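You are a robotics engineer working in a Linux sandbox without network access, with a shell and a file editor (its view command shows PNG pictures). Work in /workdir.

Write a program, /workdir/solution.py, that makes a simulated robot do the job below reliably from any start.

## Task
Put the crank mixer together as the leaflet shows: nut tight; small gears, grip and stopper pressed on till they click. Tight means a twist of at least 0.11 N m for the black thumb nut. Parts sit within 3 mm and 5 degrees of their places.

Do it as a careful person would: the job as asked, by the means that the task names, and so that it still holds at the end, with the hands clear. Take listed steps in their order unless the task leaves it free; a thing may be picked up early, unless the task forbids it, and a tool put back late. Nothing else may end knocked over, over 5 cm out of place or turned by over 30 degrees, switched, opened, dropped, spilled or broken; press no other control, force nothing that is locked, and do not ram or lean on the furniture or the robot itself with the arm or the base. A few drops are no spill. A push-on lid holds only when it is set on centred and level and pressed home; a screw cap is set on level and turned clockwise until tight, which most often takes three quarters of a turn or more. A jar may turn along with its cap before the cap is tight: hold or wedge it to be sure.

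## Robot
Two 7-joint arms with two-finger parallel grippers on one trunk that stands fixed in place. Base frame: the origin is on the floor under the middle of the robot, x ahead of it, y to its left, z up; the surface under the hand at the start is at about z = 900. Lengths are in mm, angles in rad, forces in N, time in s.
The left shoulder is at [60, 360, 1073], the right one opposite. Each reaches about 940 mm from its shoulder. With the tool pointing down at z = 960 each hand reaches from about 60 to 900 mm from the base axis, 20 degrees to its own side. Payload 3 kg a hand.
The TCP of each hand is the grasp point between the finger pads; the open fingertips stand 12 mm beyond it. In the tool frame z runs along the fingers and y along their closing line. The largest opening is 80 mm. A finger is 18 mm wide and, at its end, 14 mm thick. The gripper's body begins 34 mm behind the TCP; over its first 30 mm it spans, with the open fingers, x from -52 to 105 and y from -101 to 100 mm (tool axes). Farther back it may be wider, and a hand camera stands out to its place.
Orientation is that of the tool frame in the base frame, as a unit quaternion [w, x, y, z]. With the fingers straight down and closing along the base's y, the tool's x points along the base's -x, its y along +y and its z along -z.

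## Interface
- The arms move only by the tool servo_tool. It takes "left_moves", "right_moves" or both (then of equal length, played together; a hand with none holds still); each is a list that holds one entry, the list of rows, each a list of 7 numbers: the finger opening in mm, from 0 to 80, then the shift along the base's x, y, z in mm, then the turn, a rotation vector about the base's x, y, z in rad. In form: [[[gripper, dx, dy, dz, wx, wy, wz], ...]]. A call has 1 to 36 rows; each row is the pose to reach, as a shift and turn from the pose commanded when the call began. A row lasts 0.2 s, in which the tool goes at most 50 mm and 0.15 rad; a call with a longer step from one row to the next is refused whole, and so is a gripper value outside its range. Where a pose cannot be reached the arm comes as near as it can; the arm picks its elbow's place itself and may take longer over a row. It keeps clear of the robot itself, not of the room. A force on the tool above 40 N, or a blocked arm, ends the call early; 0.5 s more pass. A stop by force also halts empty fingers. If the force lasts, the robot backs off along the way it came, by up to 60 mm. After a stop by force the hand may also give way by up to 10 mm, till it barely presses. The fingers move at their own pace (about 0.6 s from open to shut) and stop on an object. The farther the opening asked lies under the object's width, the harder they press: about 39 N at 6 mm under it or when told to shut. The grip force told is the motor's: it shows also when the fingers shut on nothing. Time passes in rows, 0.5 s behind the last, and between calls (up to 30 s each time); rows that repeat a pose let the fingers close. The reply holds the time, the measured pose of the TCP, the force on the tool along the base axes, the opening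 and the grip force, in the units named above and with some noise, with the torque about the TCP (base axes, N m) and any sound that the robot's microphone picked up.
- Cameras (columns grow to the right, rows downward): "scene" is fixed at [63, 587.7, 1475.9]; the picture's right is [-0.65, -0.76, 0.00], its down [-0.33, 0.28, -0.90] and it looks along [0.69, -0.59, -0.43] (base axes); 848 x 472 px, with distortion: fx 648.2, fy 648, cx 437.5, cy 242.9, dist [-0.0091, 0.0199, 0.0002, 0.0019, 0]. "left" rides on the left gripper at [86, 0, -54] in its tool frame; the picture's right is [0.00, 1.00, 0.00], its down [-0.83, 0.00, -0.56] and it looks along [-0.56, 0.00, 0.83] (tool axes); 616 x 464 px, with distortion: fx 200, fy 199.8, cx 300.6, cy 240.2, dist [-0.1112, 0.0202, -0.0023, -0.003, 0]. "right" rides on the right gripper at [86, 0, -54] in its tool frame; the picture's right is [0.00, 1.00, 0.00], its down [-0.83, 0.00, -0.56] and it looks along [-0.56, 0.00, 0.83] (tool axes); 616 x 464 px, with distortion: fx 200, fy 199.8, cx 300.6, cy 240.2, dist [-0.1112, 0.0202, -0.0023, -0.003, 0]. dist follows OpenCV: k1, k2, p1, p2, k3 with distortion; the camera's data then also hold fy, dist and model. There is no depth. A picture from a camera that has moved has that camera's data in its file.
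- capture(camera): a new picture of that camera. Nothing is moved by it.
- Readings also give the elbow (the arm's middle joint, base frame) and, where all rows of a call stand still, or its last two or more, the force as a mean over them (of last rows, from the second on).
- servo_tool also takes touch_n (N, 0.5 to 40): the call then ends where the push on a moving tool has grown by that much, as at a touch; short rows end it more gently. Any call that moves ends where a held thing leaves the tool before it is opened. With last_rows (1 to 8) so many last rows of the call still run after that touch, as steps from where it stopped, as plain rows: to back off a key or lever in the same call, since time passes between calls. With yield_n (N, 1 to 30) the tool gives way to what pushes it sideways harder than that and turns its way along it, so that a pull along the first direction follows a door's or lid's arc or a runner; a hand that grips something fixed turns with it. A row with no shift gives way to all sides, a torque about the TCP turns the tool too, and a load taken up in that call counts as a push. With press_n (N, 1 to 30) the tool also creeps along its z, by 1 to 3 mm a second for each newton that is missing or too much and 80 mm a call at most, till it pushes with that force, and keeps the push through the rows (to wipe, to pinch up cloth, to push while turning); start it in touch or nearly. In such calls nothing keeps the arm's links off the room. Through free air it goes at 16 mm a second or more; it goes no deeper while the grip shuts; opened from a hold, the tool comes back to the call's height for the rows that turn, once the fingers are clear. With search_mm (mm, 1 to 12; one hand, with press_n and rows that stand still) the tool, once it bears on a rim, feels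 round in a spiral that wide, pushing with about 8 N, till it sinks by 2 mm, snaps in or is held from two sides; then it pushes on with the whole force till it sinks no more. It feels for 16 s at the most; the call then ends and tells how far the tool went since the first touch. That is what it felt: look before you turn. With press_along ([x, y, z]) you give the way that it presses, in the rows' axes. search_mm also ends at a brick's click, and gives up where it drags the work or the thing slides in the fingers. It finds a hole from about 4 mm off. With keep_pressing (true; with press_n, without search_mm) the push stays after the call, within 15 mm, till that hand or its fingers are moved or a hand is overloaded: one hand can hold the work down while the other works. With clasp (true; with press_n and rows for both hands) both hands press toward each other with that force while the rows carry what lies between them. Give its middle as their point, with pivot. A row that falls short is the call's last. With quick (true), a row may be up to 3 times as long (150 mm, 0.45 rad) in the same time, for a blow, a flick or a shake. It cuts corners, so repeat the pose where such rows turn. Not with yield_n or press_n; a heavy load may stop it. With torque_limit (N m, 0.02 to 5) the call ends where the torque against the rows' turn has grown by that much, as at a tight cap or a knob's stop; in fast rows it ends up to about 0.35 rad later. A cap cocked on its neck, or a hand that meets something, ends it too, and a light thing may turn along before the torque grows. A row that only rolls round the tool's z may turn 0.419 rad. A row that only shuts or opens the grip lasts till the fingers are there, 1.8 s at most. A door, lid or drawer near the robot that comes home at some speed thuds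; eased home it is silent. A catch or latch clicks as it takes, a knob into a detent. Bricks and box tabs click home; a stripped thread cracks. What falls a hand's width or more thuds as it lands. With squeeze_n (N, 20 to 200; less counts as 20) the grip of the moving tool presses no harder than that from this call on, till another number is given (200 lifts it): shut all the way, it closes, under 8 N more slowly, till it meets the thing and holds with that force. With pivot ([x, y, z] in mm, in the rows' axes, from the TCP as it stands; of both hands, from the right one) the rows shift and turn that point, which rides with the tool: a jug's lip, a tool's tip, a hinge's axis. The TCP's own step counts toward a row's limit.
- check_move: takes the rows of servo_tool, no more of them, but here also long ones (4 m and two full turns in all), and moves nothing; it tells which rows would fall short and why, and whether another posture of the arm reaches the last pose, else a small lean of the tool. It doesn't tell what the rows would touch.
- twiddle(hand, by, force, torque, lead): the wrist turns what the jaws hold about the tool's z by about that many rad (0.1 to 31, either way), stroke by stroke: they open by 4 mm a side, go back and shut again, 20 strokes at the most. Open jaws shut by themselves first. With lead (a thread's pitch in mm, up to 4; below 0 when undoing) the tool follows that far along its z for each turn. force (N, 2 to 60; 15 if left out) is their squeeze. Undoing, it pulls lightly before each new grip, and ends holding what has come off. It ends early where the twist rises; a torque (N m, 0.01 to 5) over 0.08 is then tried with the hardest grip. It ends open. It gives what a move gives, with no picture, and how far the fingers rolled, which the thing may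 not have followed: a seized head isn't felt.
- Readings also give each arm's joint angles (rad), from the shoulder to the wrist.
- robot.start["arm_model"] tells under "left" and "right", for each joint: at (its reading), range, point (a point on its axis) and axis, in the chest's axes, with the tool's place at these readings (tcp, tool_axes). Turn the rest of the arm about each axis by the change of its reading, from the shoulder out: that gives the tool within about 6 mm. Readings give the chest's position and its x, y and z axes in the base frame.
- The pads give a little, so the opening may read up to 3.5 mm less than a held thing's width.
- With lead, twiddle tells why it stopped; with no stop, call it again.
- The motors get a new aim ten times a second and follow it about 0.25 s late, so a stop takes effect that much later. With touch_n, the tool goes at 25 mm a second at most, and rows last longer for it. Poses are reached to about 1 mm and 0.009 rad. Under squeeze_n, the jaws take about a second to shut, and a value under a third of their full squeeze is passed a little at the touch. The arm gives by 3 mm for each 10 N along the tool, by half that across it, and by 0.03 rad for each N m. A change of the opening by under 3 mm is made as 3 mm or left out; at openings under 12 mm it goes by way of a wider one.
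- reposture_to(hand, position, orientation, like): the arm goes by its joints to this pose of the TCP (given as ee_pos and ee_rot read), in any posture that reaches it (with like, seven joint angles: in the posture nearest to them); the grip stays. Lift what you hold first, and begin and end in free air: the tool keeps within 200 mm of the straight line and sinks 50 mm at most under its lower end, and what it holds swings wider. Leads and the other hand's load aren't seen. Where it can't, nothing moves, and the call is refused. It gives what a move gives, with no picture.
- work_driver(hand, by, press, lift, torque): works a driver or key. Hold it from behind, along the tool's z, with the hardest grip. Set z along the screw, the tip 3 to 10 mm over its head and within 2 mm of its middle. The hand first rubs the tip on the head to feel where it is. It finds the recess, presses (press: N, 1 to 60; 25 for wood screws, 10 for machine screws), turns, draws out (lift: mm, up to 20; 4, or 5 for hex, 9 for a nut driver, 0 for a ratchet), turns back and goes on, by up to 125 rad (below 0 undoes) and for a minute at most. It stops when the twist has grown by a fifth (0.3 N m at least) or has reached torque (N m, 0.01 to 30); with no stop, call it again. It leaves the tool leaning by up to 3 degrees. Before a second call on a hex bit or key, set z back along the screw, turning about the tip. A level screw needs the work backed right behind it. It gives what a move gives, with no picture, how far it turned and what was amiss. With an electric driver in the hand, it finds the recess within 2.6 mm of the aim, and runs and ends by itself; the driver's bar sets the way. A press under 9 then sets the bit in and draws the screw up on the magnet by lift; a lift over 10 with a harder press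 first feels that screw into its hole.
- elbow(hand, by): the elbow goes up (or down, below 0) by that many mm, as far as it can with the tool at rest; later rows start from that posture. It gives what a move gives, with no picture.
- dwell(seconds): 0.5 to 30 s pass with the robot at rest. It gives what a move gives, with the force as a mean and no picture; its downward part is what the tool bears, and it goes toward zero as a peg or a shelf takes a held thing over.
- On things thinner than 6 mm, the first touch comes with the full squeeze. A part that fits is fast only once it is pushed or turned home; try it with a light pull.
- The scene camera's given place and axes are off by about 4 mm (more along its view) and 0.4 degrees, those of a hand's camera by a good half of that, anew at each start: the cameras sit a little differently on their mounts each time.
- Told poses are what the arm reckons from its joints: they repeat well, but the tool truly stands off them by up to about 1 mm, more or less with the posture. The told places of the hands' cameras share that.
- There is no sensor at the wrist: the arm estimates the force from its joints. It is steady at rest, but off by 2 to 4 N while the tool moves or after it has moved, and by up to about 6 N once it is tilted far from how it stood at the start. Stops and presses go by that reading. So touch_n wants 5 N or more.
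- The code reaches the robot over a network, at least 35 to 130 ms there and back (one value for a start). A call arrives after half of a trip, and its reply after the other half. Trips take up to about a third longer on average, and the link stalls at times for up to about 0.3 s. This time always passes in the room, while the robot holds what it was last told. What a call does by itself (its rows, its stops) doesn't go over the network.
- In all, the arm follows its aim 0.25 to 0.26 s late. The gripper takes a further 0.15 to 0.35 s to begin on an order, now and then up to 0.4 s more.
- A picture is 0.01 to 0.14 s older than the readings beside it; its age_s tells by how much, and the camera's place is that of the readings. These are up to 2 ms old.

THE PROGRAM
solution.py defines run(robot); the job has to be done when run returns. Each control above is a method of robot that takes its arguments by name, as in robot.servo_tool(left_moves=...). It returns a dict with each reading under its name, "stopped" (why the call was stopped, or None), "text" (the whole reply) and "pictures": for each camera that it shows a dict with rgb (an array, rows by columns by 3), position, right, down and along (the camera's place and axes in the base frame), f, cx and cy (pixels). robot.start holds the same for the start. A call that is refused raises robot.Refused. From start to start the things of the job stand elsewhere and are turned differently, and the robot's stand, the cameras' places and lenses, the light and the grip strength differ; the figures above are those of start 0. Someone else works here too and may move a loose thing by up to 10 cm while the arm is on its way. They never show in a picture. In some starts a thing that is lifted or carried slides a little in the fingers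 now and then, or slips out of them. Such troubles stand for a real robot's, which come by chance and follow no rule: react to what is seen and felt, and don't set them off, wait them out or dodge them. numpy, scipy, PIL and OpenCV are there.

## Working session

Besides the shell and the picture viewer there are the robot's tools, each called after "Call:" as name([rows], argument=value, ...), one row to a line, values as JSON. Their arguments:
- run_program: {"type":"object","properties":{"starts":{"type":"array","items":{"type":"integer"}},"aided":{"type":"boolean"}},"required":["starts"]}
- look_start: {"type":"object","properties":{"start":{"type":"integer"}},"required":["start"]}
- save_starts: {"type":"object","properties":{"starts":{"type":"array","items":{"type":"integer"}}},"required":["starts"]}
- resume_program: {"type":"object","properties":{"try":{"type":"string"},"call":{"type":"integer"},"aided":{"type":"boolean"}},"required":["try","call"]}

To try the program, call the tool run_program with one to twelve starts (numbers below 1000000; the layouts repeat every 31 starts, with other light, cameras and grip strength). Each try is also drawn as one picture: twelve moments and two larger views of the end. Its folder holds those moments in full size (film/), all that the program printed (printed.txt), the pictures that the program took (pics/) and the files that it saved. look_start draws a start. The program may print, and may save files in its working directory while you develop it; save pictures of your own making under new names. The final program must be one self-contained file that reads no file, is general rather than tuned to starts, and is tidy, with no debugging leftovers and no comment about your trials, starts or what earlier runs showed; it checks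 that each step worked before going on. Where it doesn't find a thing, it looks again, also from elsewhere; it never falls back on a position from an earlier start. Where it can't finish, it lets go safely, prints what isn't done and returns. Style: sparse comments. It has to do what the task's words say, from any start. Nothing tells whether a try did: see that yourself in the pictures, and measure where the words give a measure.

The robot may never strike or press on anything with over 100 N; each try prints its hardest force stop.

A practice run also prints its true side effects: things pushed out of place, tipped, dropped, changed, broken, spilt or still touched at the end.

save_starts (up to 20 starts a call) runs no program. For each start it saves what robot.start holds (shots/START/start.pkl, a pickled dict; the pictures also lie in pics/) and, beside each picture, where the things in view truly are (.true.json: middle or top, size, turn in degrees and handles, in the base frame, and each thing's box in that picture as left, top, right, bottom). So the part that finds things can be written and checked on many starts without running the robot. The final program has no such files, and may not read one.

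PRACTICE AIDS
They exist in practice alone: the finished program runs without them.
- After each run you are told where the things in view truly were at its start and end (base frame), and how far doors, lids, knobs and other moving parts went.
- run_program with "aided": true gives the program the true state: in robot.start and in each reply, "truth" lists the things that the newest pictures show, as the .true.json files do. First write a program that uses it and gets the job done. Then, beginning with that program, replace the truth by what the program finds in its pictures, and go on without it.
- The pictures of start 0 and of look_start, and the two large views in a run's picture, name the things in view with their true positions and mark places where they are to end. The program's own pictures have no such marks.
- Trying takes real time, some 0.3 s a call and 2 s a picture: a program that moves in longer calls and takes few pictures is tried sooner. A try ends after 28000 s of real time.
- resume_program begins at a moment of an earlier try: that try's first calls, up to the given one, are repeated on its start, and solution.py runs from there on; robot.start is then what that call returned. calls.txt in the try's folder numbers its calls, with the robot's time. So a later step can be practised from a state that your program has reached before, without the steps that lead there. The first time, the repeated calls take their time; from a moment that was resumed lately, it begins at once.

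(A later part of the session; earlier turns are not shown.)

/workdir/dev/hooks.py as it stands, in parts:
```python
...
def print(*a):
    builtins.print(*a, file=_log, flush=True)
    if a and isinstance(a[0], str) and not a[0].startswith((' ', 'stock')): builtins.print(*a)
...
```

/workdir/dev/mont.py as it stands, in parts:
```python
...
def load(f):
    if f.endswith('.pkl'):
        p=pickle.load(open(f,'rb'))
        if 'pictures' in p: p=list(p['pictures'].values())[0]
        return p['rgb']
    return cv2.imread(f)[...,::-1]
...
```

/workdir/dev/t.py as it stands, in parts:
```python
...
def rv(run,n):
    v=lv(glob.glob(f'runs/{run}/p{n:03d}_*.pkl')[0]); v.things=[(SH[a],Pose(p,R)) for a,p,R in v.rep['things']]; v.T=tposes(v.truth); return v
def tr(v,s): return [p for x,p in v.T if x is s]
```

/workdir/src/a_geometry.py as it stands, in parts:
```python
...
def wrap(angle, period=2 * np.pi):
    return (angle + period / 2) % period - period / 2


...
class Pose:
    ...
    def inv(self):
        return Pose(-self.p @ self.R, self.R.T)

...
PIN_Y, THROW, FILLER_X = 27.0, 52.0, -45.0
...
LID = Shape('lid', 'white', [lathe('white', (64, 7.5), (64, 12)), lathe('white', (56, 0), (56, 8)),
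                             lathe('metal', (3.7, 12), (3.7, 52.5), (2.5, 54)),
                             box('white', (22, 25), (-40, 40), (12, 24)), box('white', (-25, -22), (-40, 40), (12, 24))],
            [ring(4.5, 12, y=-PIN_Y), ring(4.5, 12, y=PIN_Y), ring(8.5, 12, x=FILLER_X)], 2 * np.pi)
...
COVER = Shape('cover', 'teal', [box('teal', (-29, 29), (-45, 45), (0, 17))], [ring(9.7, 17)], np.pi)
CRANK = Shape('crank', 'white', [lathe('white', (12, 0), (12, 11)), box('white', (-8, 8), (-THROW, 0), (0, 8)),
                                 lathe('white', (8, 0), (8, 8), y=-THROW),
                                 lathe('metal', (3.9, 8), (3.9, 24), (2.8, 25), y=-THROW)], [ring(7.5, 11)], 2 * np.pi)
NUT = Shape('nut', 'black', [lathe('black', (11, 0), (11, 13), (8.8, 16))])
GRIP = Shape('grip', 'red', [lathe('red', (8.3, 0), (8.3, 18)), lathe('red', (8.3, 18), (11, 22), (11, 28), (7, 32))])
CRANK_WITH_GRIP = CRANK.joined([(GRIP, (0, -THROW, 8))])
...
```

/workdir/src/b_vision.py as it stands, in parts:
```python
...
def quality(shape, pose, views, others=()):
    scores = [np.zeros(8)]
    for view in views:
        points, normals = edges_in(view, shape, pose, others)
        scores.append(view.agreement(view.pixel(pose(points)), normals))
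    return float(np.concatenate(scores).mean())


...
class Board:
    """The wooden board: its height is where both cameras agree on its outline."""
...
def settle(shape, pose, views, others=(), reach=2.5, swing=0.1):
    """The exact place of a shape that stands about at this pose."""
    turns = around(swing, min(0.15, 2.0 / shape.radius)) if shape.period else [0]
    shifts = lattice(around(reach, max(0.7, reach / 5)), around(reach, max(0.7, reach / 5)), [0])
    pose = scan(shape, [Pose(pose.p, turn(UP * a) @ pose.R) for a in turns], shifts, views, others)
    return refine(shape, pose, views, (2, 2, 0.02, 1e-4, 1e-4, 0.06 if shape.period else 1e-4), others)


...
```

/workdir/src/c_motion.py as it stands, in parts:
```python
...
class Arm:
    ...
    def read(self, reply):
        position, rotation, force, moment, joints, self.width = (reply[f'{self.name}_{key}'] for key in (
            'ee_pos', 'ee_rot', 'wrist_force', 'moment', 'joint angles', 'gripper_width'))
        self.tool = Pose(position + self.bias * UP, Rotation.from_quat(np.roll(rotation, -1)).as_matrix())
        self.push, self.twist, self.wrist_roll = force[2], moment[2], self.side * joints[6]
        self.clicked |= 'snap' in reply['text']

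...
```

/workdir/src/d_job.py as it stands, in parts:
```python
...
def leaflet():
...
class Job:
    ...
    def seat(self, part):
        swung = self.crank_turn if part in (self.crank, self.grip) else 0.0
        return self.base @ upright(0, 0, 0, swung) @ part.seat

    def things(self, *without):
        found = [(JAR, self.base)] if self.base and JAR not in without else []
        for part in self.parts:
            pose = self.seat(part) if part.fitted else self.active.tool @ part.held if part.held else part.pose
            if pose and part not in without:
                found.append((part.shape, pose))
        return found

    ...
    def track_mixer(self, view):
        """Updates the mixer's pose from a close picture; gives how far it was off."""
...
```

View /workdir/pics/m.png

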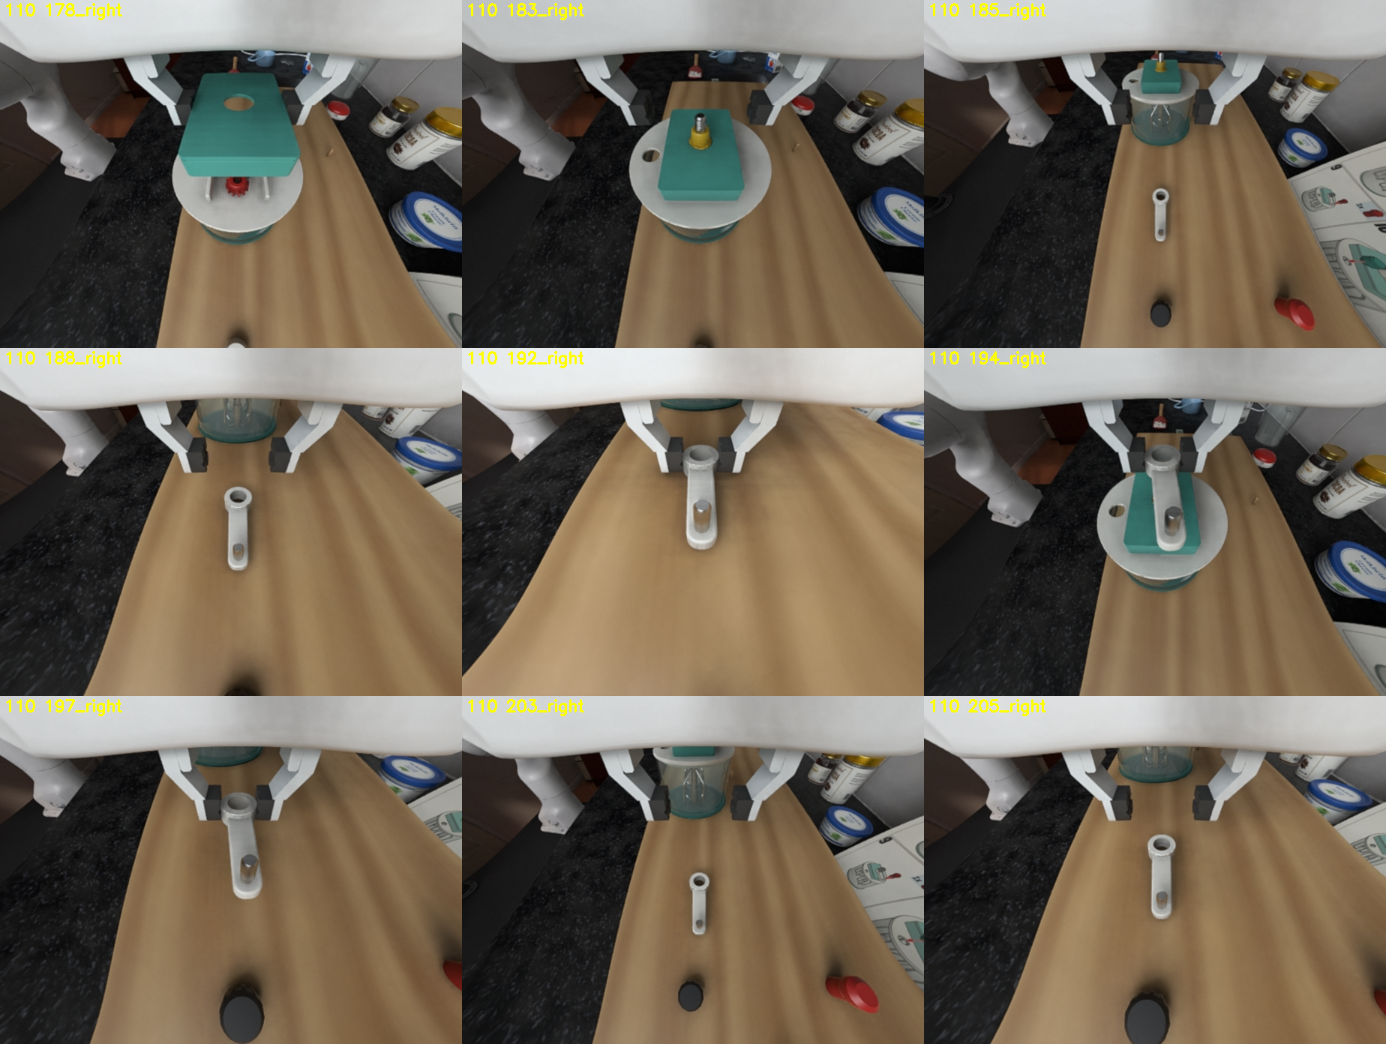

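```bash
cd /workdir && grep -n "square\|foot" runs/022_start*/log.txt runs/021_start*/log.txt | cut -c1-170 | head -90
```

```text
runs/022_start13/log.txt:135:   #61 foot jar L0.20 q0.58 err [1.3 0.1 0.2] yaw -5.6
runs/022_start13/log.txt:137:   #62 foot jar L0.19 q0.56 err [1.  0.6 0.2] yaw -4.8
runs/022_start13/log.txt:138: t441 right square lid -4.5 crank 0.8 offset [0.94 0.75 0.  ]
runs/022_start13/log.txt:141:   #63 foot jar L0.21 q0.59 err [0.8 0.2 0.2] yaw -1.1
runs/022_start13/log.txt:143:   #64 foot jar L0.21 q0.57 err [0.9 1.  0.2] yaw -0.9
runs/022_start13/log.txt:144: t460 right square lid -0.6 crank 0.6 offset [-0.36  0.79  0.  ]
runs/022_start13/log.txt:177:   #76 foot jar L0.21 q0.59 err [0.8 0.1 0.2] yaw -1.6
runs/022_start13/log.txt:179:   #77 foot jar L0.21 q0.57 err [0.7 0.6 0.2] yaw -0.4
runs/022_start13/log.txt:180: t535 right square lid -0.2 crank 2.6 offset [-0.18  1.14  0.  ]
runs/022_start13/log.txt:182:   #78 foot jar L0.20 q0.56 err [1.3 0.7 0.2] yaw -0.4
runs/022_start13/log.txt:185:   #79 foot jar L0.21 q0.58 err [1.3 0.3 0.2] yaw -1.8
runs/022_start13/log.txt:186: t551 right square lid -1.3 crank 1.8 offset [-0.43  0.7   0.  ]
runs/022_start14/log.txt:136:   #61 foot jar L0.42 q0.64 err [-0.7  0.4  0.4] yaw -5.6
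runs/022_start14/log.txt:138:   #62 foot jar L0.40 q0.58 err [ 0.3 -0.2  0.4] yaw -4.7
runs/022_start14/log.txt:139: t446 right square lid -5.0 crank 1.4 offset [0.99 0.49 0.  ]
runs/022_start14/log.txt:142:   #63 foot jar L0.42 q0.62 err [-0.5  0.5  0.4] yaw -0.3
runs/022_start14/log.txt:144:   #64 foot jar L0.41 q0.57 err [ 0.3 -0.3  0.4] yaw -0.5
runs/022_start14/log.txt:145: t465 right square lid -0.8 crank 1.6 offset [ 0.08 -0.05  0.  ]
runs/022_start14/log.txt:191:   #84 foot jar L0.41 q0.63 err [-0.2  0.8  0.4] yaw -0.8
runs/022_start14/log.txt:193:   #85 foot jar L0.39 q0.57 err [0.  0.3 0.4] yaw -0.2
runs/022_start14/log.txt:194: t575 right square lid -0.5 crank 3.7 offset [0.48 0.21 0.  ]
runs/022_start14/log.txt:196:   #86 foot jar L0.39 q0.57 err [-0.3  0.2  0.4] yaw -0.2
runs/022_start14/log.txt:199:   #87 foot jar L0.42 q0.64 err [-0.2  0.6  0.4] yaw -0.8
runs/022_start14/log.txt:200: t592 right square lid -1.1 crank 2.0 offset [0.39 0.   0.  ]
runs/022_start17/log.txt:135:   #61 foot jar L0.20 q0.52 err [0.7 1.1 1.1] yaw -6.0
runs/022_start17/log.txt:137:   #62 foot jar L0.18 q0.51 err [-0.5  1.   1.1] yaw -5.4
runs/022_start17/log.txt:138: t450 right square lid -4.9 crank 1.3 offset [0.77 0.8  0.  ]
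runs/022_start17/log.txt:141:   #63 foot jar L0.20 q0.52 err [0.7 0.8 1.1] yaw -1.7
runs/022_start17/log.txt:143:   #64 foot jar L0.03 q0.48 err [ 2.6 -1.7  1.1] yaw -0.9
runs/022_start17/log.txt:144: t470 right square lid -0.7 crank 1.4 offset [ 2.23 -2.25  0.  ]
runs/022_start17/log.txt:147:   #65 foot jar L0.21 q0.52 err [1.2 0.7 1.1] yaw -0.7
runs/022_start17/log.txt:149:   #66 foot jar L0.19 q0.48 err [-0.2  0.5  1.1] yaw -0.7
runs/022_start17/log.txt:150: t489 right square lid -0.1 crank 1.6 offset [-0.51  0.95  0.  ]
runs/022_start17/log.txt:183:   #78 foot jar L0.20 q0.53 err [1.  0.7 1.1] yaw -1.0
runs/022_start17/log.txt:185:   #79 foot jar L0.18 q0.48 err [-0.5  1.1  1.1] yaw -0.3
runs/022_start17/log.txt:186: t563 right square lid 0.2 crank 3.6 offset [-0.15  1.18  0.  ]
runs/022_start17/log.txt:188:   #80 foot jar L0.18 q0.49 err [-0.6  0.8  1.1] yaw -0.6
runs/022_start17/log.txt:191:   #81 foot jar L0.20 q0.52 err [0.9 0.9 1.1] yaw -1.0
runs/022_start17/log.txt:192: t580 right square lid -0.5 crank 1.3 offset [-0.44  1.04  0.  ]
runs/022_start20/log.txt:146:   #75 foot jar L0.27 q0.58 err [-0.5 -1.5 -0.6] yaw -5.9
runs/022_start20/log.txt:148:   #76 foot jar L0.06 q0.50 err [ 5.8 -2.4 -0.6] yaw -5.6
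runs/022_start20/log.txt:149: t534 right square lid -4.7 crank 0.5 offset [ 3.73 -2.07  0.  ]
runs/022_start20/log.txt:152:   #77 foot jar L0.28 q0.56 err [-0.3 -0.6 -0.6] yaw -1.4
runs/022_start20/log.txt:154:   #78 foot jar L0.26 q0.51 err [ 1.  -0.5 -0.6] yaw -1.4
runs/022_start20/log.txt:155: t554 right square lid -0.6 crank 0.4 offset [-0.32  1.15  0.  ]
runs/022_start20/log.txt:185:   #90 foot jar L0.05 q0.50 err [ 5.5 -1.8 -0.6] yaw -1.5
runs/022_start20/log.txt:188:   #91 foot jar L0.27 q0.58 err [ 0.  -0.7 -0.6] yaw -2.5
runs/022_start20/log.txt:189: t623 right square lid -1.7 crank 2.4 offset [ 3.12 -1.96  0.  ]
runs/022_start20/log.txt:191:   #92 foot jar L0.08 q0.50 err [ 4.2 -3.2 -0.6] yaw -1.6
runs/022_start20/log.txt:194:   #93 foot jar L0.24 q0.58 err [ 0.3 -0.3 -0.6] yaw -2.9
runs/022_start20/log.txt:195: t646 left square lid -0.9 crank 2.5 offset [ 2.52 -0.84  0.  ]
runs/022_start20/log.txt:197:   #94 foot jar L0.15 q0.49 err [ 2.6 -2.7 -0.6] yaw -2.5
runs/022_start20/log.txt:200:   #95 foot jar L0.23 q0.58 err [ 0.4 -0.2 -0.6] yaw -3.2
runs/022_start20/log.txt:201: t668 left square lid -0.3 crank 2.2 offset [1.55 0.19 0.  ]
runs/021_start12/log.txt:134:   #69 foot jar L0.25 q0.60 err [-0.1  0.2  0.2] yaw 15.1
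runs/021_start12/log.txt:136:   #70 foot jar L0.15 q0.59 err [-0.1  0.8  0.2] yaw -4.9
runs/021_start12/log.txt:137: t482 right square lid -6.0 crank -18.9 offset [0.47 0.4  0.  ]
runs/021_start12/log.txt:140:   #71 foot jar L0.25 q0.61 err [-0.2  0.6  0.2] yaw -0.3
runs/021_start12/log.txt:142:   #72 foot jar L0.16 q0.60 err [0.  0.6 0.2] yaw 0.2
runs/021_start12/log.txt:143: t500 right square lid -1.0 crank -0.0 offset [1.69 0.01 0.  ]
runs/021_start12/log.txt:146:   #73 foot jar L0.25 q0.59 err [-0.5  0.3  0.2] yaw 0.8
runs/021_start12/log.txt:148:   #74 foot jar L0.15 q0.60 err [0.2 0.8 0.2] yaw 0.8
runs/021_start12/log.txt:149: t519 right square lid -0.5 crank 0.4 offset [ 1.08 -0.12  0.  ]
runs/021_start12/log.txt:182:   #86 foot jar L0.26 q0.60 err [-1.   1.1  0.2] yaw 0.3
runs/021_start12/log.txt:184:   #87 foot jar L0.16 q0.59 err [-0.6  0.2  0.2] yaw 0.5
runs/021_start12/log.txt:185: t590 right square lid -0.5 crank 2.6 offset [2.09 0.16 0.  ]
runs/021_start12/log.txt:187:   #88 foot jar L0.16 q0.55 err [-1.3  1.1  0.2] yaw 1.7
runs/021_start12/log.txt:190:   #89 foot jar L0.21 q0.56 err [0.1 1.5 0.2] yaw 1.0
runs/021_start12/log.txt:191: t613 left square lid -0.2 crank 3.1 offset [0.31 0.43 0.  ]
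runs/021_start12/log.txt:194:   #90 foot jar L0.25 q0.61 err [-0.3  1.1  0.2] yaw 0.9
runs/021_start12/log.txt:196:   #91 foot jar L0.15 q0.60 err [-1.   0.4  0.2] yaw 1.4
runs/021_start12/log.txt:197: t634 right square lid 0.2 crank -0.4 offset [0.44 0.53 0.  ]
runs/021_start16/log.txt:120:   #53 foot jar L0.26 q0.59 err [ 0.8 -0.1  0.2] yaw 14.4
runs/021_start16/log.txt:122:   #54 foot jar L0.16 q0.57 err [ 0.1 -0.   0.2] yaw 13.9
runs/021_start16/log.txt:123: t400 right square lid -1.8 crank -18.9 offset [0.63 0.86 0.  ]
runs/021_start16/log.txt:126:   #55 foot jar L0.27 q0.59 err [1.  0.1 0.2] yaw 4.9
runs/021_start16/log.txt:128:   #56 foot jar L0.17 q0.58 err [ 0.5 -0.   0.2] yaw 5.7
runs/021_start16/log.txt:129: t419 right square lid -5.2 crank 2.1 offset [1.36 0.96 0.  ]
runs/021_start16/log.txt:132:   #57 foot jar L0.28 q0.60 err [ 0.5 -0.2  0.2] yaw 5.8
runs/021_start16/log.txt:134:   #58 foot jar L0.17 q0.58 err [ 0.6 -0.1  0.2] yaw 6.3
runs/021_start16/log.txt:135: t438 right square lid -2.4 crank 2.0 offset [1.09 0.48 0.  ]
runs/021_start16/log.txt:138:   #59 foot jar L0.29 q0.59 err [0.  0.1 0.2] yaw 6.1
runs/021_start16/log.txt:140:   #60 foot jar L0.18 q0.58 err [ 0.2 -0.5  0.2] yaw 6.0
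runs/021_start16/log.txt:141: t457 right square lid -1.7 crank 1.9 offset [1.17 0.47 0.  ]
runs/021_start16/log.txt:173:   #72 foot jar L0.29 q0.61 err [0.3 0.6 0.2] yaw 5.0
runs/021_start16/log.txt:175:   #73 foot jar L0.18 q0.58 err [ 0.4 -0.2  0.2] yaw 5.6
runs/021_start16/log.txt:176: t530 right square lid -2.1 crank 2.7 offset [1.31 0.47 0.  ]
runs/021_start16/log.txt:178:   #74 foot jar L0.18 q0.53 err [ 0.3 -0.4  0.2] yaw 5.8
runs/021_start16/log.txt:181:   #75 foot jar L0.27 q0.53 err [0.9 0.1 0.2] yaw 5.3
runs/021_start16/log.txt:182: t552 left square lid -1.6 crank 4.1 offset [1.14 0.47 0.  ]
```

```bash
cd /workdir && python3 -c "
import cv2,numpy as np
def im(r,n): 
    a=cv2.imread(f'runs/023_start{r}/pics/{n}.png'); a=cv2.rotate(a,cv2.ROTATE_180); a=a[60:400,100:520]; a=cv2.resize(a,None,fx=1.5,fy=1.5,interpolation=cv2.INTER_CUBIC); cv2.putText(a,f'{r} {n}',(5,20),0,0.7,(0,255,255),2); return a
A=[im(110,'316_right'),im(110,'318_right'),im(110,'388_left'),im(110,'391_left')]
cv2.imwrite('pics/m.png',np.vstack([np.hstack(A[i:i+2]) for i in range(0,4,2)]))
"
```

```text
(no output)
```

View /workdir/pics/m.png

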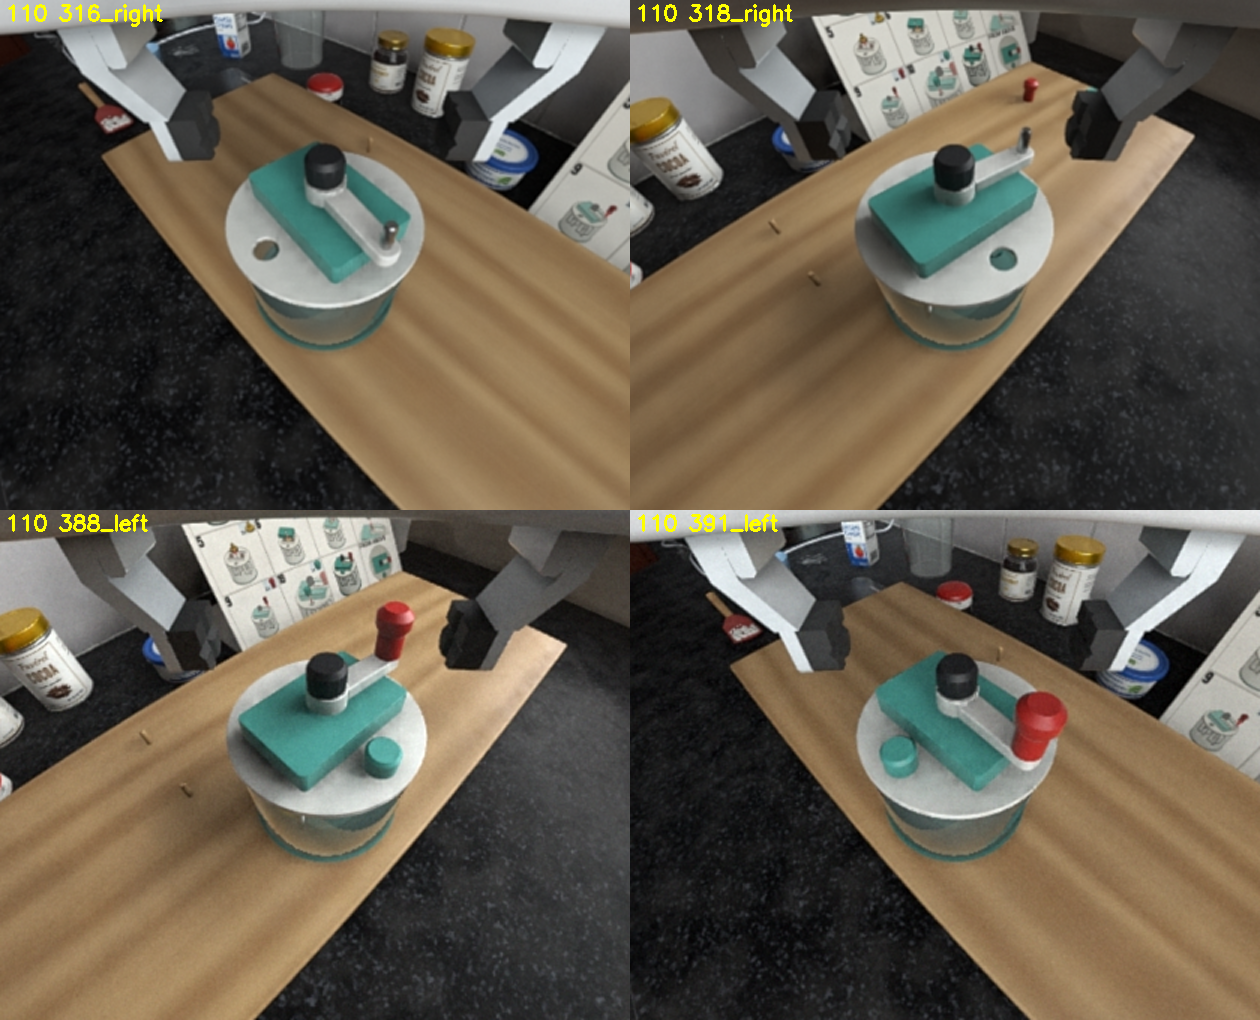

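```bash
cd /workdir && cat > /tmp/y1.py <<'E'
import sys,pickle,glob,re,numpy as np
for run in sys.argv[1:]:
    print(run); last=None
    for f in sorted(glob.glob(f'runs/{run}/p*.pkl')):
        r=pickle.load(open(f,'rb')); T={t['name']:t for t in r.get('truth',[]) if 'yaw' in t}
        if 'geared lid' not in T or 'mixer jar' not in T or T['geared lid']['centre'][2]>1078 or T['geared lid']['centre'][2]<1070: continue
        j,l=T['mixer jar'],T['geared lid']; c=T.get('white crank'); cv=T.get('gear cover')
        s=f"jar {j['yaw']+90:.1f} lid {l['yaw']+90:.1f} off {np.subtract(l['centre'],j['centre'])[:2].round(1)}"+(f" cover {cv['yaw']+90:.1f}" if cv and abs(cv['centre'][2]-1070)<2 else '')+(f" crank {c['yaw']+90:.1f}" if c and abs(c['centre'][2]-1091)<2 else '')
        e=[np.degrees(np.arctan2(R[1,0],R[0,0])) for n,p,R in r['things'] if n=='lid'][0]
        if s!=last: print('  ',f[-14:-4].strip('/p'),s,f'(est before {e:.1f})')
        last=s
E
python3 /tmp/y1.py 022_start13 022_start14 022_start17 022_start20 021_start18
```

```text
022_start13
   022_left jar 0.0 lid 0.0 off [0. 1.] (est before -0.0)
   029_left jar 0.0 lid 0.0 off [0. 0.] (est before -0.4)
   041_left jar 0.0 lid 0.0 off [-2.  1.] (est before 0.0)
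   048_right jar 0.0 lid 1.0 off [-1.  0.] cover 1.0 (est before 1.3)
   055_right jar 0.0 lid 1.0 off [-1.  0.] cover 1.0 crank 1.0 (est before 1.5)
   060_right jar -13.0 lid -18.0 off [0. 0.] cover -19.0 crank -19.0 (est before 1.3)
   063_right jar -13.0 lid -14.0 off [1. 0.] cover -14.0 crank -14.0 (est before -17.8)
   069_right jar -13.0 lid -14.0 off [1. 0.] cover -14.0 crank -12.0 (est before -14.7)
   070_right jar -13.0 lid -14.0 off [1. 0.] cover -14.0 crank -13.0 (est before -14.0)
   075_right jar -13.0 lid -14.0 off [ 1. -1.] cover -13.0 crank -13.0 (est before -13.5)
   078_right jar -13.0 lid -14.0 off [1. 0.] cover -13.0 crank -14.0 (est before -13.5)
022_start14
   022_left jar 0.0 lid 0.0 off [0. 0.] (est before 0.1)
   029_left jar 0.0 lid 0.0 off [1. 0.] (est before 0.0)
   035_left jar 0.0 lid 0.0 off [0. 0.] (est before -0.6)
   041_left jar 0.0 lid 0.0 off [-2.  0.] (est before 0.3)
   048_right jar 0.0 lid 2.0 off [-2.  0.] cover 3.0 (est before 2.3)
   055_right jar 0.0 lid 2.0 off [-2.  0.] cover 3.0 crank 3.0 (est before 2.9)
   060_right jar -19.0 lid -24.0 off [0. 0.] cover -24.0 crank -23.0 (est before 2.9)
   063_right jar -19.0 lid -20.0 off [1. 1.] cover -19.0 crank -18.0 (est before -23.7)
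   069_right jar -19.0 lid -20.0 off [1. 1.] cover -19.0 crank -17.0 (est before -20.1)
   083_right jar -19.0 lid -20.0 off [0. 1.] cover -19.0 crank -17.0 (est before -19.3)
   086_right jar -19.0 lid -20.0 off [0. 1.] cover -19.0 crank -20.0 (est before -19.2)
022_start17
   022_left jar 0.0 lid 0.0 off [1. 0.] (est before -0.0)
   035_left jar 0.0 lid 0.0 off [0. 0.] (est before -1.4)
   039_left jar 0.0 lid 0.0 off [ 1. -2.] (est before 0.0)
   041_left jar 0.0 lid 0.0 off [-1.  1.] (est before -0.1)
   048_right jar 0.0 lid 0.0 off [-1.  1.] cover 1.0 (est before 1.4)
   055_right jar 0.0 lid 0.0 off [-1.  1.] cover 1.0 crank 2.0 (est before 1.3)
   060_right jar -13.0 lid -19.0 off [0. 0.] cover -19.0 crank -19.0 (est before 1.1)
   063_right jar -13.0 lid -15.0 off [1. 1.] cover -14.0 crank -14.0 (est before -18.4)
   065_right jar -13.0 lid -14.0 off [1. 0.] cover -14.0 crank -13.0 (est before -14.3)
   071_right jar -13.0 lid -14.0 off [1. 0.] cover -14.0 crank -12.0 (est before -14.0)
   077_right jar -13.0 lid -13.0 off [1. 0.] cover -13.0 crank -12.0 (est before -13.4)
   080_right jar -13.0 lid -13.0 off [1. 0.] cover -13.0 crank -14.0 (est before -13.3)
022_start20
   022_left jar 1.0 lid 0.0 off [0. 0.] (est before -0.0)
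   029_left jar 1.0 lid 0.0 off [ 0. -1.] (est before 0.3)
   049_left jar 1.0 lid 1.0 off [0. 0.] (est before -0.9)
   053_left jar 1.0 lid 1.0 off [ 1. -1.] (est before 0.5)
   055_left jar 0.0 lid 0.0 off [-1.  0.] (est before 0.6)
   062_right jar 0.0 lid 0.0 off [-1.  0.] cover 0.0 (est before 0.7)
   069_right jar 0.0 lid 0.0 off [-1.  0.] cover 0.0 crank 0.0 (est before 0.8)
   074_right jar 0.0 lid -6.0 off [ 0. -1.] cover -6.0 crank -7.0 (est before 0.8)
   077_right jar 0.0 lid -1.0 off [1. 0.] cover -1.0 crank -2.0 (est before -5.6)
   092_left jar 1.0 lid 0.0 off [ 1. -1.] cover 0.0 crank -1.0 (est before -2.6)
   094_left jar 2.0 lid 0.0 off [ 1. -1.] cover 0.0 crank 0.0 (est before -1.8)
021_start18
   020_left jar 0.0 lid 0.0 off [0. 0.] (est before -0.4)
   037_left jar 0.0 lid 0.0 off [ 1. -1.] (est before -0.7)
   042_right jar 0.0 lid 0.0 off [ 1. -1.] cover -1.0 (est before -1.0)
   047_right jar 0.0 lid 0.0 off [ 1. -1.] cover -1.0 crank 0.0 (est before 0.0)
   052_right jar -2.0 lid -8.0 off [0. 0.] cover -8.0 crank -8.0 (est before -0.3)
   055_right jar -2.0 lid -4.0 off [0. 0.] cover -3.0 crank -2.0 (est before -8.2)
   062_right jar -2.0 lid -4.0 off [ 0. -1.] cover -3.0 crank -2.0 (est before -3.5)
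   067_right jar -2.0 lid -3.0 off [-1. -1.] cover -3.0 crank -2.0 (est before -3.1)
   070_left jar -2.0 lid -3.0 off [0. 0.] cover -3.0 crank -1.0 (est before -3.4)
   072_left jar -2.0 lid -1.0 off [1. 1.] cover -1.0 crank 1.0 (est before -3.5)
   074_left jar -2.0 lid -1.0 off [1. 1.] cover -1.0 crank -3.0 (est before -2.6)
```

```bash
cd /workdir && cat dev/feas.py | head -50; cat > /tmp/y2.py <<'E'
exec(open('dev/t.py').read())
import re
def state(v):
    job=Job.__new__(Job); job.parts=leaflet()
    job.lid,job.cover,job.crank,job.nut,job.grip=(next(p for p in job.parts if p.shape is s) for s in (LID,COVER,CRANK,NUT,GRIP))
    job.board=Board.__new__(Board); job.board.top=v.rep['top']; job.board.low=np.array([500,-500]); job.board.high=np.array([900,500]); job.active=job.load=None; job.pegs=[]; job.lid_turn=0
    job.base=v.things[0][1]
    for part,(s,P) in zip(job.parts,v.things[1:]):
        if P.p[2]>job.board.top+5: part.fitted=part.done=True
        else: part.pose=P
    job.crank_turn=wrap(v.things[8][1].yaw-job.base.yaw)
    return job
if __name__=='__main__':
  rows=[]
  for run in sys.argv[1:]:
    for n in map(int,re.findall(r'#(\d+) foot',open(f'runs/{run}/log.txt').read())):
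        v=rv(run,n); job=state(v); job.track_mixer(v)
        shape = CRANK_WITH_GRIP if job.grip.fitted else CRANK
        others = job.things(job.crank, job.grip if job.grip.fitted else None)
        pose = settle(shape, job.seat(job.crank), [v], others, reach=0.8, swing=0.7)
        pin = job.base.inv()(pose((0, -THROW, 0))); a=np.arctan2(pin[0], -pin[1])
        if not tr(v,LID) or not tr(v,CRANK): continue
        L,C=tr(v,LID)[0],tr(v,CRANK)[0]; h=np.arctan2(-v.tool.R[0,1],v.tool.R[1,1])
        rows.append([h>0,job.grip.fitted,'left' in v.name,*np.degrees([job.base.yaw-L.yaw,job.base.yaw+a-C.yaw,pose.yaw-C.yaw]),quality(shape,pose,[v],others)])
  rows=np.array(rows,float)
  for h in (0,1):
    for g in (0,1):
        r=rows[(rows[:,0]==h)&(rows[:,1]==g)]; print('heading',h,'grip',g,len(r),'lid,pin,own mean',r[:,3:].mean(0),'sd',r[:,3:].std(0))
E
python3 /tmp/y2.py $(ls runs | grep '^02[12]')
```

```text
exec(open('/workdir/dev/t.py').read())
def trace(*a): pass
class FB(Board):
    def __init__(s,c): s.top=964.; s.middle=np.array(c,float); s.low=s.middle-(153,388); s.high=s.middle+(153,388)
class FR: pass
def job_at(jx,jy):
    r=FR(); r.start=pickle.load(open('shots/0/start.pkl','rb'))
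    j=Job(r); j.board=FB((jx+25,jy)); j.base=upright(jx,jy,964)
    offs=[(40,125),(125,125),(70,275),(-70,250),(-70,315),(-70,160),(95,-160),(-45,-136),(-45,-270),(95,-270),(25,-335)]
    for p,o in zip(j.parts,offs): p.pose=upright(jx+o[0],jy+o[1],964)
    j.pegs=[p.pose for p in j.parts[:2]]
    for a in j.arms: a.aim=tool_at(np.array([480,330*a.side,1200,-0.3*a.side,0])); a.wrist_roll=0
    j.active=j.arms[0]
    return j
def fake_drag(j):
    def drag(goal,cloud): j.base=Pose(goal,j.base.R)
    j.drag_jar=dragTraceback (most recent call last):
  File "/tmp/y2.py", line 17, in <module>
    v=rv(run,n); job=state(v); job.track_mixer(v)
                               ~~~~~~~~~~~~~~~^^^
  File "/workdir/src/d_job.py", line 192, in track_mixer
    note('track', shape, pose, view, others)  # DEV
    ^^^^
NameError: name 'note' is not defined. Did you mean: 'None'?
```

```bash
cd /workdir && sed -i 's/^import re$/import re\ndef note(*a): pass/' /tmp/y2.py && python3 /tmp/y2.py $(ls runs | grep '^02[12]')
```

```text
heading 0 grip 0 18 lid,pin,own mean [ 0.28  0.41 -0.09  0.44] sd [0.31 0.42 0.41 0.03]
heading 0 grip 1 20 lid,pin,own mean [-0.12  0.75  0.01  0.49] sd [0.56 0.5  0.41 0.03]
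heading 1 grip 0 18 lid,pin,own mean [ 0.05  0.85 -0.15  0.44] sd [0.38 0.38 0.34 0.03]
heading 1 grip 1 20 lid,pin,own mean [-0.8   1.46  0.55  0.56] sd [0.6  0.42 0.33 0.02]
```

```bash
cd /workdir && grep -H "slipped\|slid in" runs/*/printed.txt | cut -c1-140; echo; grep -c SLID runs/*/log.txt | grep -v ':0'; ls runs | wc -l; ls runs | tr '\n' ' '
```

```text
runs/016_start2/printed.txt:small gear: it slipped out of the fingers
runs/016_start6/printed.txt:lid: it slipped out of the fingers
runs/017_start11/printed.txt:grip: it slipped out of the fingers
runs/017_start11/printed.txt:stopper: it slipped out of the fingers
runs/022_start20/printed.txt:small gear: it slipped out of the fingers
runs/022_start20/printed.txt:small gear: it slipped out of the fingers
runs/023_start102/printed.txt:small gear: it slipped out of the fingers
runs/023_start109/printed.txt:grip: it slipped out of the fingers

runs/021_start16/log.txt:1
runs/022_start20/log.txt:2
49
002_start1 004_start0 005_start15 006_start15 007_start27 008_start0 009_start0 010_start0 011_start0 012_start0 013_start0 014_start2 014_start3 014_start5 014_start8 015_start2 015_start8 016_start2 016_start4 016_start6 017_start10 017_start11 017_start7 017_start9 018_start7 019_start7 020_start7 021_start12 021_start13 021_start14 021_start16 021_start17 021_start18 022_start13 022_start14 022_start17 022_start20 023_start100 023_start101 023_start102 023_start103 023_start104 023_start105 023_start106 023_start107 023_start108 023_start109 023_start110 023_start111 
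```

```bash
cd /workdir && for r in 016_start2 016_start6 017_start11 022_start20; do echo == $r; grep -B4 -A4 "slipped" runs/$r/log.txt | cut -c1-190; done 2>/dev/null | head -90
```

```text
== 016_start2
 t140 left plan small gear [589.93 290.15 982.2   -0.79   0.  ]
   #27 part small gear L0.79 q0.50 err [-0.4  0.1  0.2]
   #28 part small gear L0.80 q0.49 err [-0.7  0.2  0.2]
   t162.4 ! heard: thud stopped in row 7 (left hand): the held thing left the tool; the commanded pose is now the measured one
small gear: it slipped out of the fingers
stock top 964.2 bias -0.6 missing [] cpu 9: jar err [-0.2  0.2  0.2] yaw -0.7; beater err [-0.5  0.2  0.2] yaw -0.7; beater err [0.2 0.2 0.2] yaw -0.7; lid err [-0.2  0.2  0.2] yaw 0.3; smal
 t176 left plan small gear [589.96 290.89 982.2   -0.79   0.  ]
   #34 part small gear L0.78 q0.51 err [-0.3 -0.2  0.2]
   #35 part small gear L0.80 q0.49 err [-0.1 -0.2  0.2]
== 016_start6
   #16 check jar L0.64 q0.41 err [0.3 0.3 0.4] yaw -0.3
   #16 part lid L0.96 q0.61 err [-0.7  0.8  0.4] yaw -0.3
   #17 part lid L0.97 q0.63 err [-0.8  0.4  0.4] yaw 0.0
   t114.5 ! stopped in row 10 (left hand): the held thing left the tool; the commanded pose is now the measured one
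lid: it slipped out of the fingers
stock top 964.4 bias -0.1 missing [] cpu 12: jar err [-0.6 -0.1  0.4] yaw -0.2; beater err [-0.7 -0.1  0.4] yaw -0.2; beater err [-0.5 -0.1  0.4] yaw 0.8; lid err [ 2.4 -4.9  3.4] yaw 2.4 ti
 t132 left plan lid [ 707.43  218.14 1004.4     0.      0.  ]
   #23 check jar L0.84 q0.38 err [-0.6  0.6  0.4] yaw -0.2
   #23 part lid L0.71 q0.37 err [ 0.7 -4.6  3.4] yaw -2.0 tilt 11
== 017_start11
   #54 check jar L0.34 q0.46 err [-2.4 -0.1  0.9] yaw -4.6
   #54 part grip L0.90 q0.53 err [-0.6  0.2  0.9]
   #55 part grip L0.96 q0.60 err [-0.5  0.3  0.9]
   t381.9 ! heard: thud stopped in row 7 (right hand): the held thing left the tool; the commanded pose is now the measured one
grip: it slipped out of the fingers
stock top 964.9 bias 0.8 missing [] cpu 20: jar err [-0.6 -1.1  0.9] yaw -5.1; beater err [-2.1 -1.   0.9] yaw -0.1; beater err [ 0.8 -1.2  0.9] yaw -4.1
 t402 right plan grip [ 753.27 -329.45  993.9     0.79    0.  ]
   #61 check jar L0.73 q0.51 err [-0.2 -0.3  0.9] yaw -5.1
   #61 part grip L0.82 q0.56 err [-0.8  1.4  0.9]
--
   #66 check jar L0.74 q0.47 err [-0.6  2.   0.9] yaw -5.1
   #66 part stopper L0.86 q0.48 err [0.  0.4 0.9]
   #67 part stopper L0.88 q0.52 err [0.4 0.3 0.9]
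   t464.6 ! stopped in row 7 (right hand): the held thing left the tool; the commanded pose is now the measured one
stopper: it slipped out of the fingers
stock top 964.9 bias 0.8 missing [] cpu 22: jar err [-0.6 -1.3  0.9] yaw -5.3; beater err [-2.  -1.2  0.9] yaw -0.3; beater err [ 0.9 -1.5  0.9] yaw -5.3; grip err [ 2.2 -0.3 -0.1]
 t484 right plan stopper [ 682.57 -395.38  987.9     2.88    0.  ]
   #73 check jar L0.72 q0.47 err [-0.3  0.6  0.9] yaw -5.3
   #73 part stopper L0.87 q0.49 err [ 0.  -0.1  0.9]
== 022_start20
   #29 check jar L0.70 q0.39 err [-1.8 -0.4 -0.6] yaw -0.7
   #29 part small gear L0.82 q0.51 err [ 0.1 -0.6 -0.6]
   #30 part small gear L0.86 q0.44 err [ 1.2 -0.4 -0.6]
   t183.1 ! heard: thud stopped in row 8 (left hand): the held thing left the tool; the commanded pose is now the measured one
small gear: it slipped out of the fingers
stock top 963.4 bias -0.5 missing [] cpu 16: 
 t199 left plan small gear [640.16 354.16 981.4   -0.79   0.  ]
   #36 part small gear L0.85 q0.52 err [-0.1 -0.8 -0.6]
   #37 part small gear L0.87 q0.52 err [-0.1 -1.1 -0.6]
   t229.8 ! stopped in row 5 (left hand): the held thing left the tool; the commanded pose is now the measured one
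small gear: it slipped out of the fingers
stock top 963.4 bias -0.5 missing [] cpu 15: 
 t245 left plan small gear [632.93 343.06 981.4   -0.79   0.  ]
   #43 part small gear L0.86 q0.51 err [ 0.3 -0.1 -0.6]
   #44 part small gear L0.86 q0.49 err [ 0.2  0.  -0.6]
```

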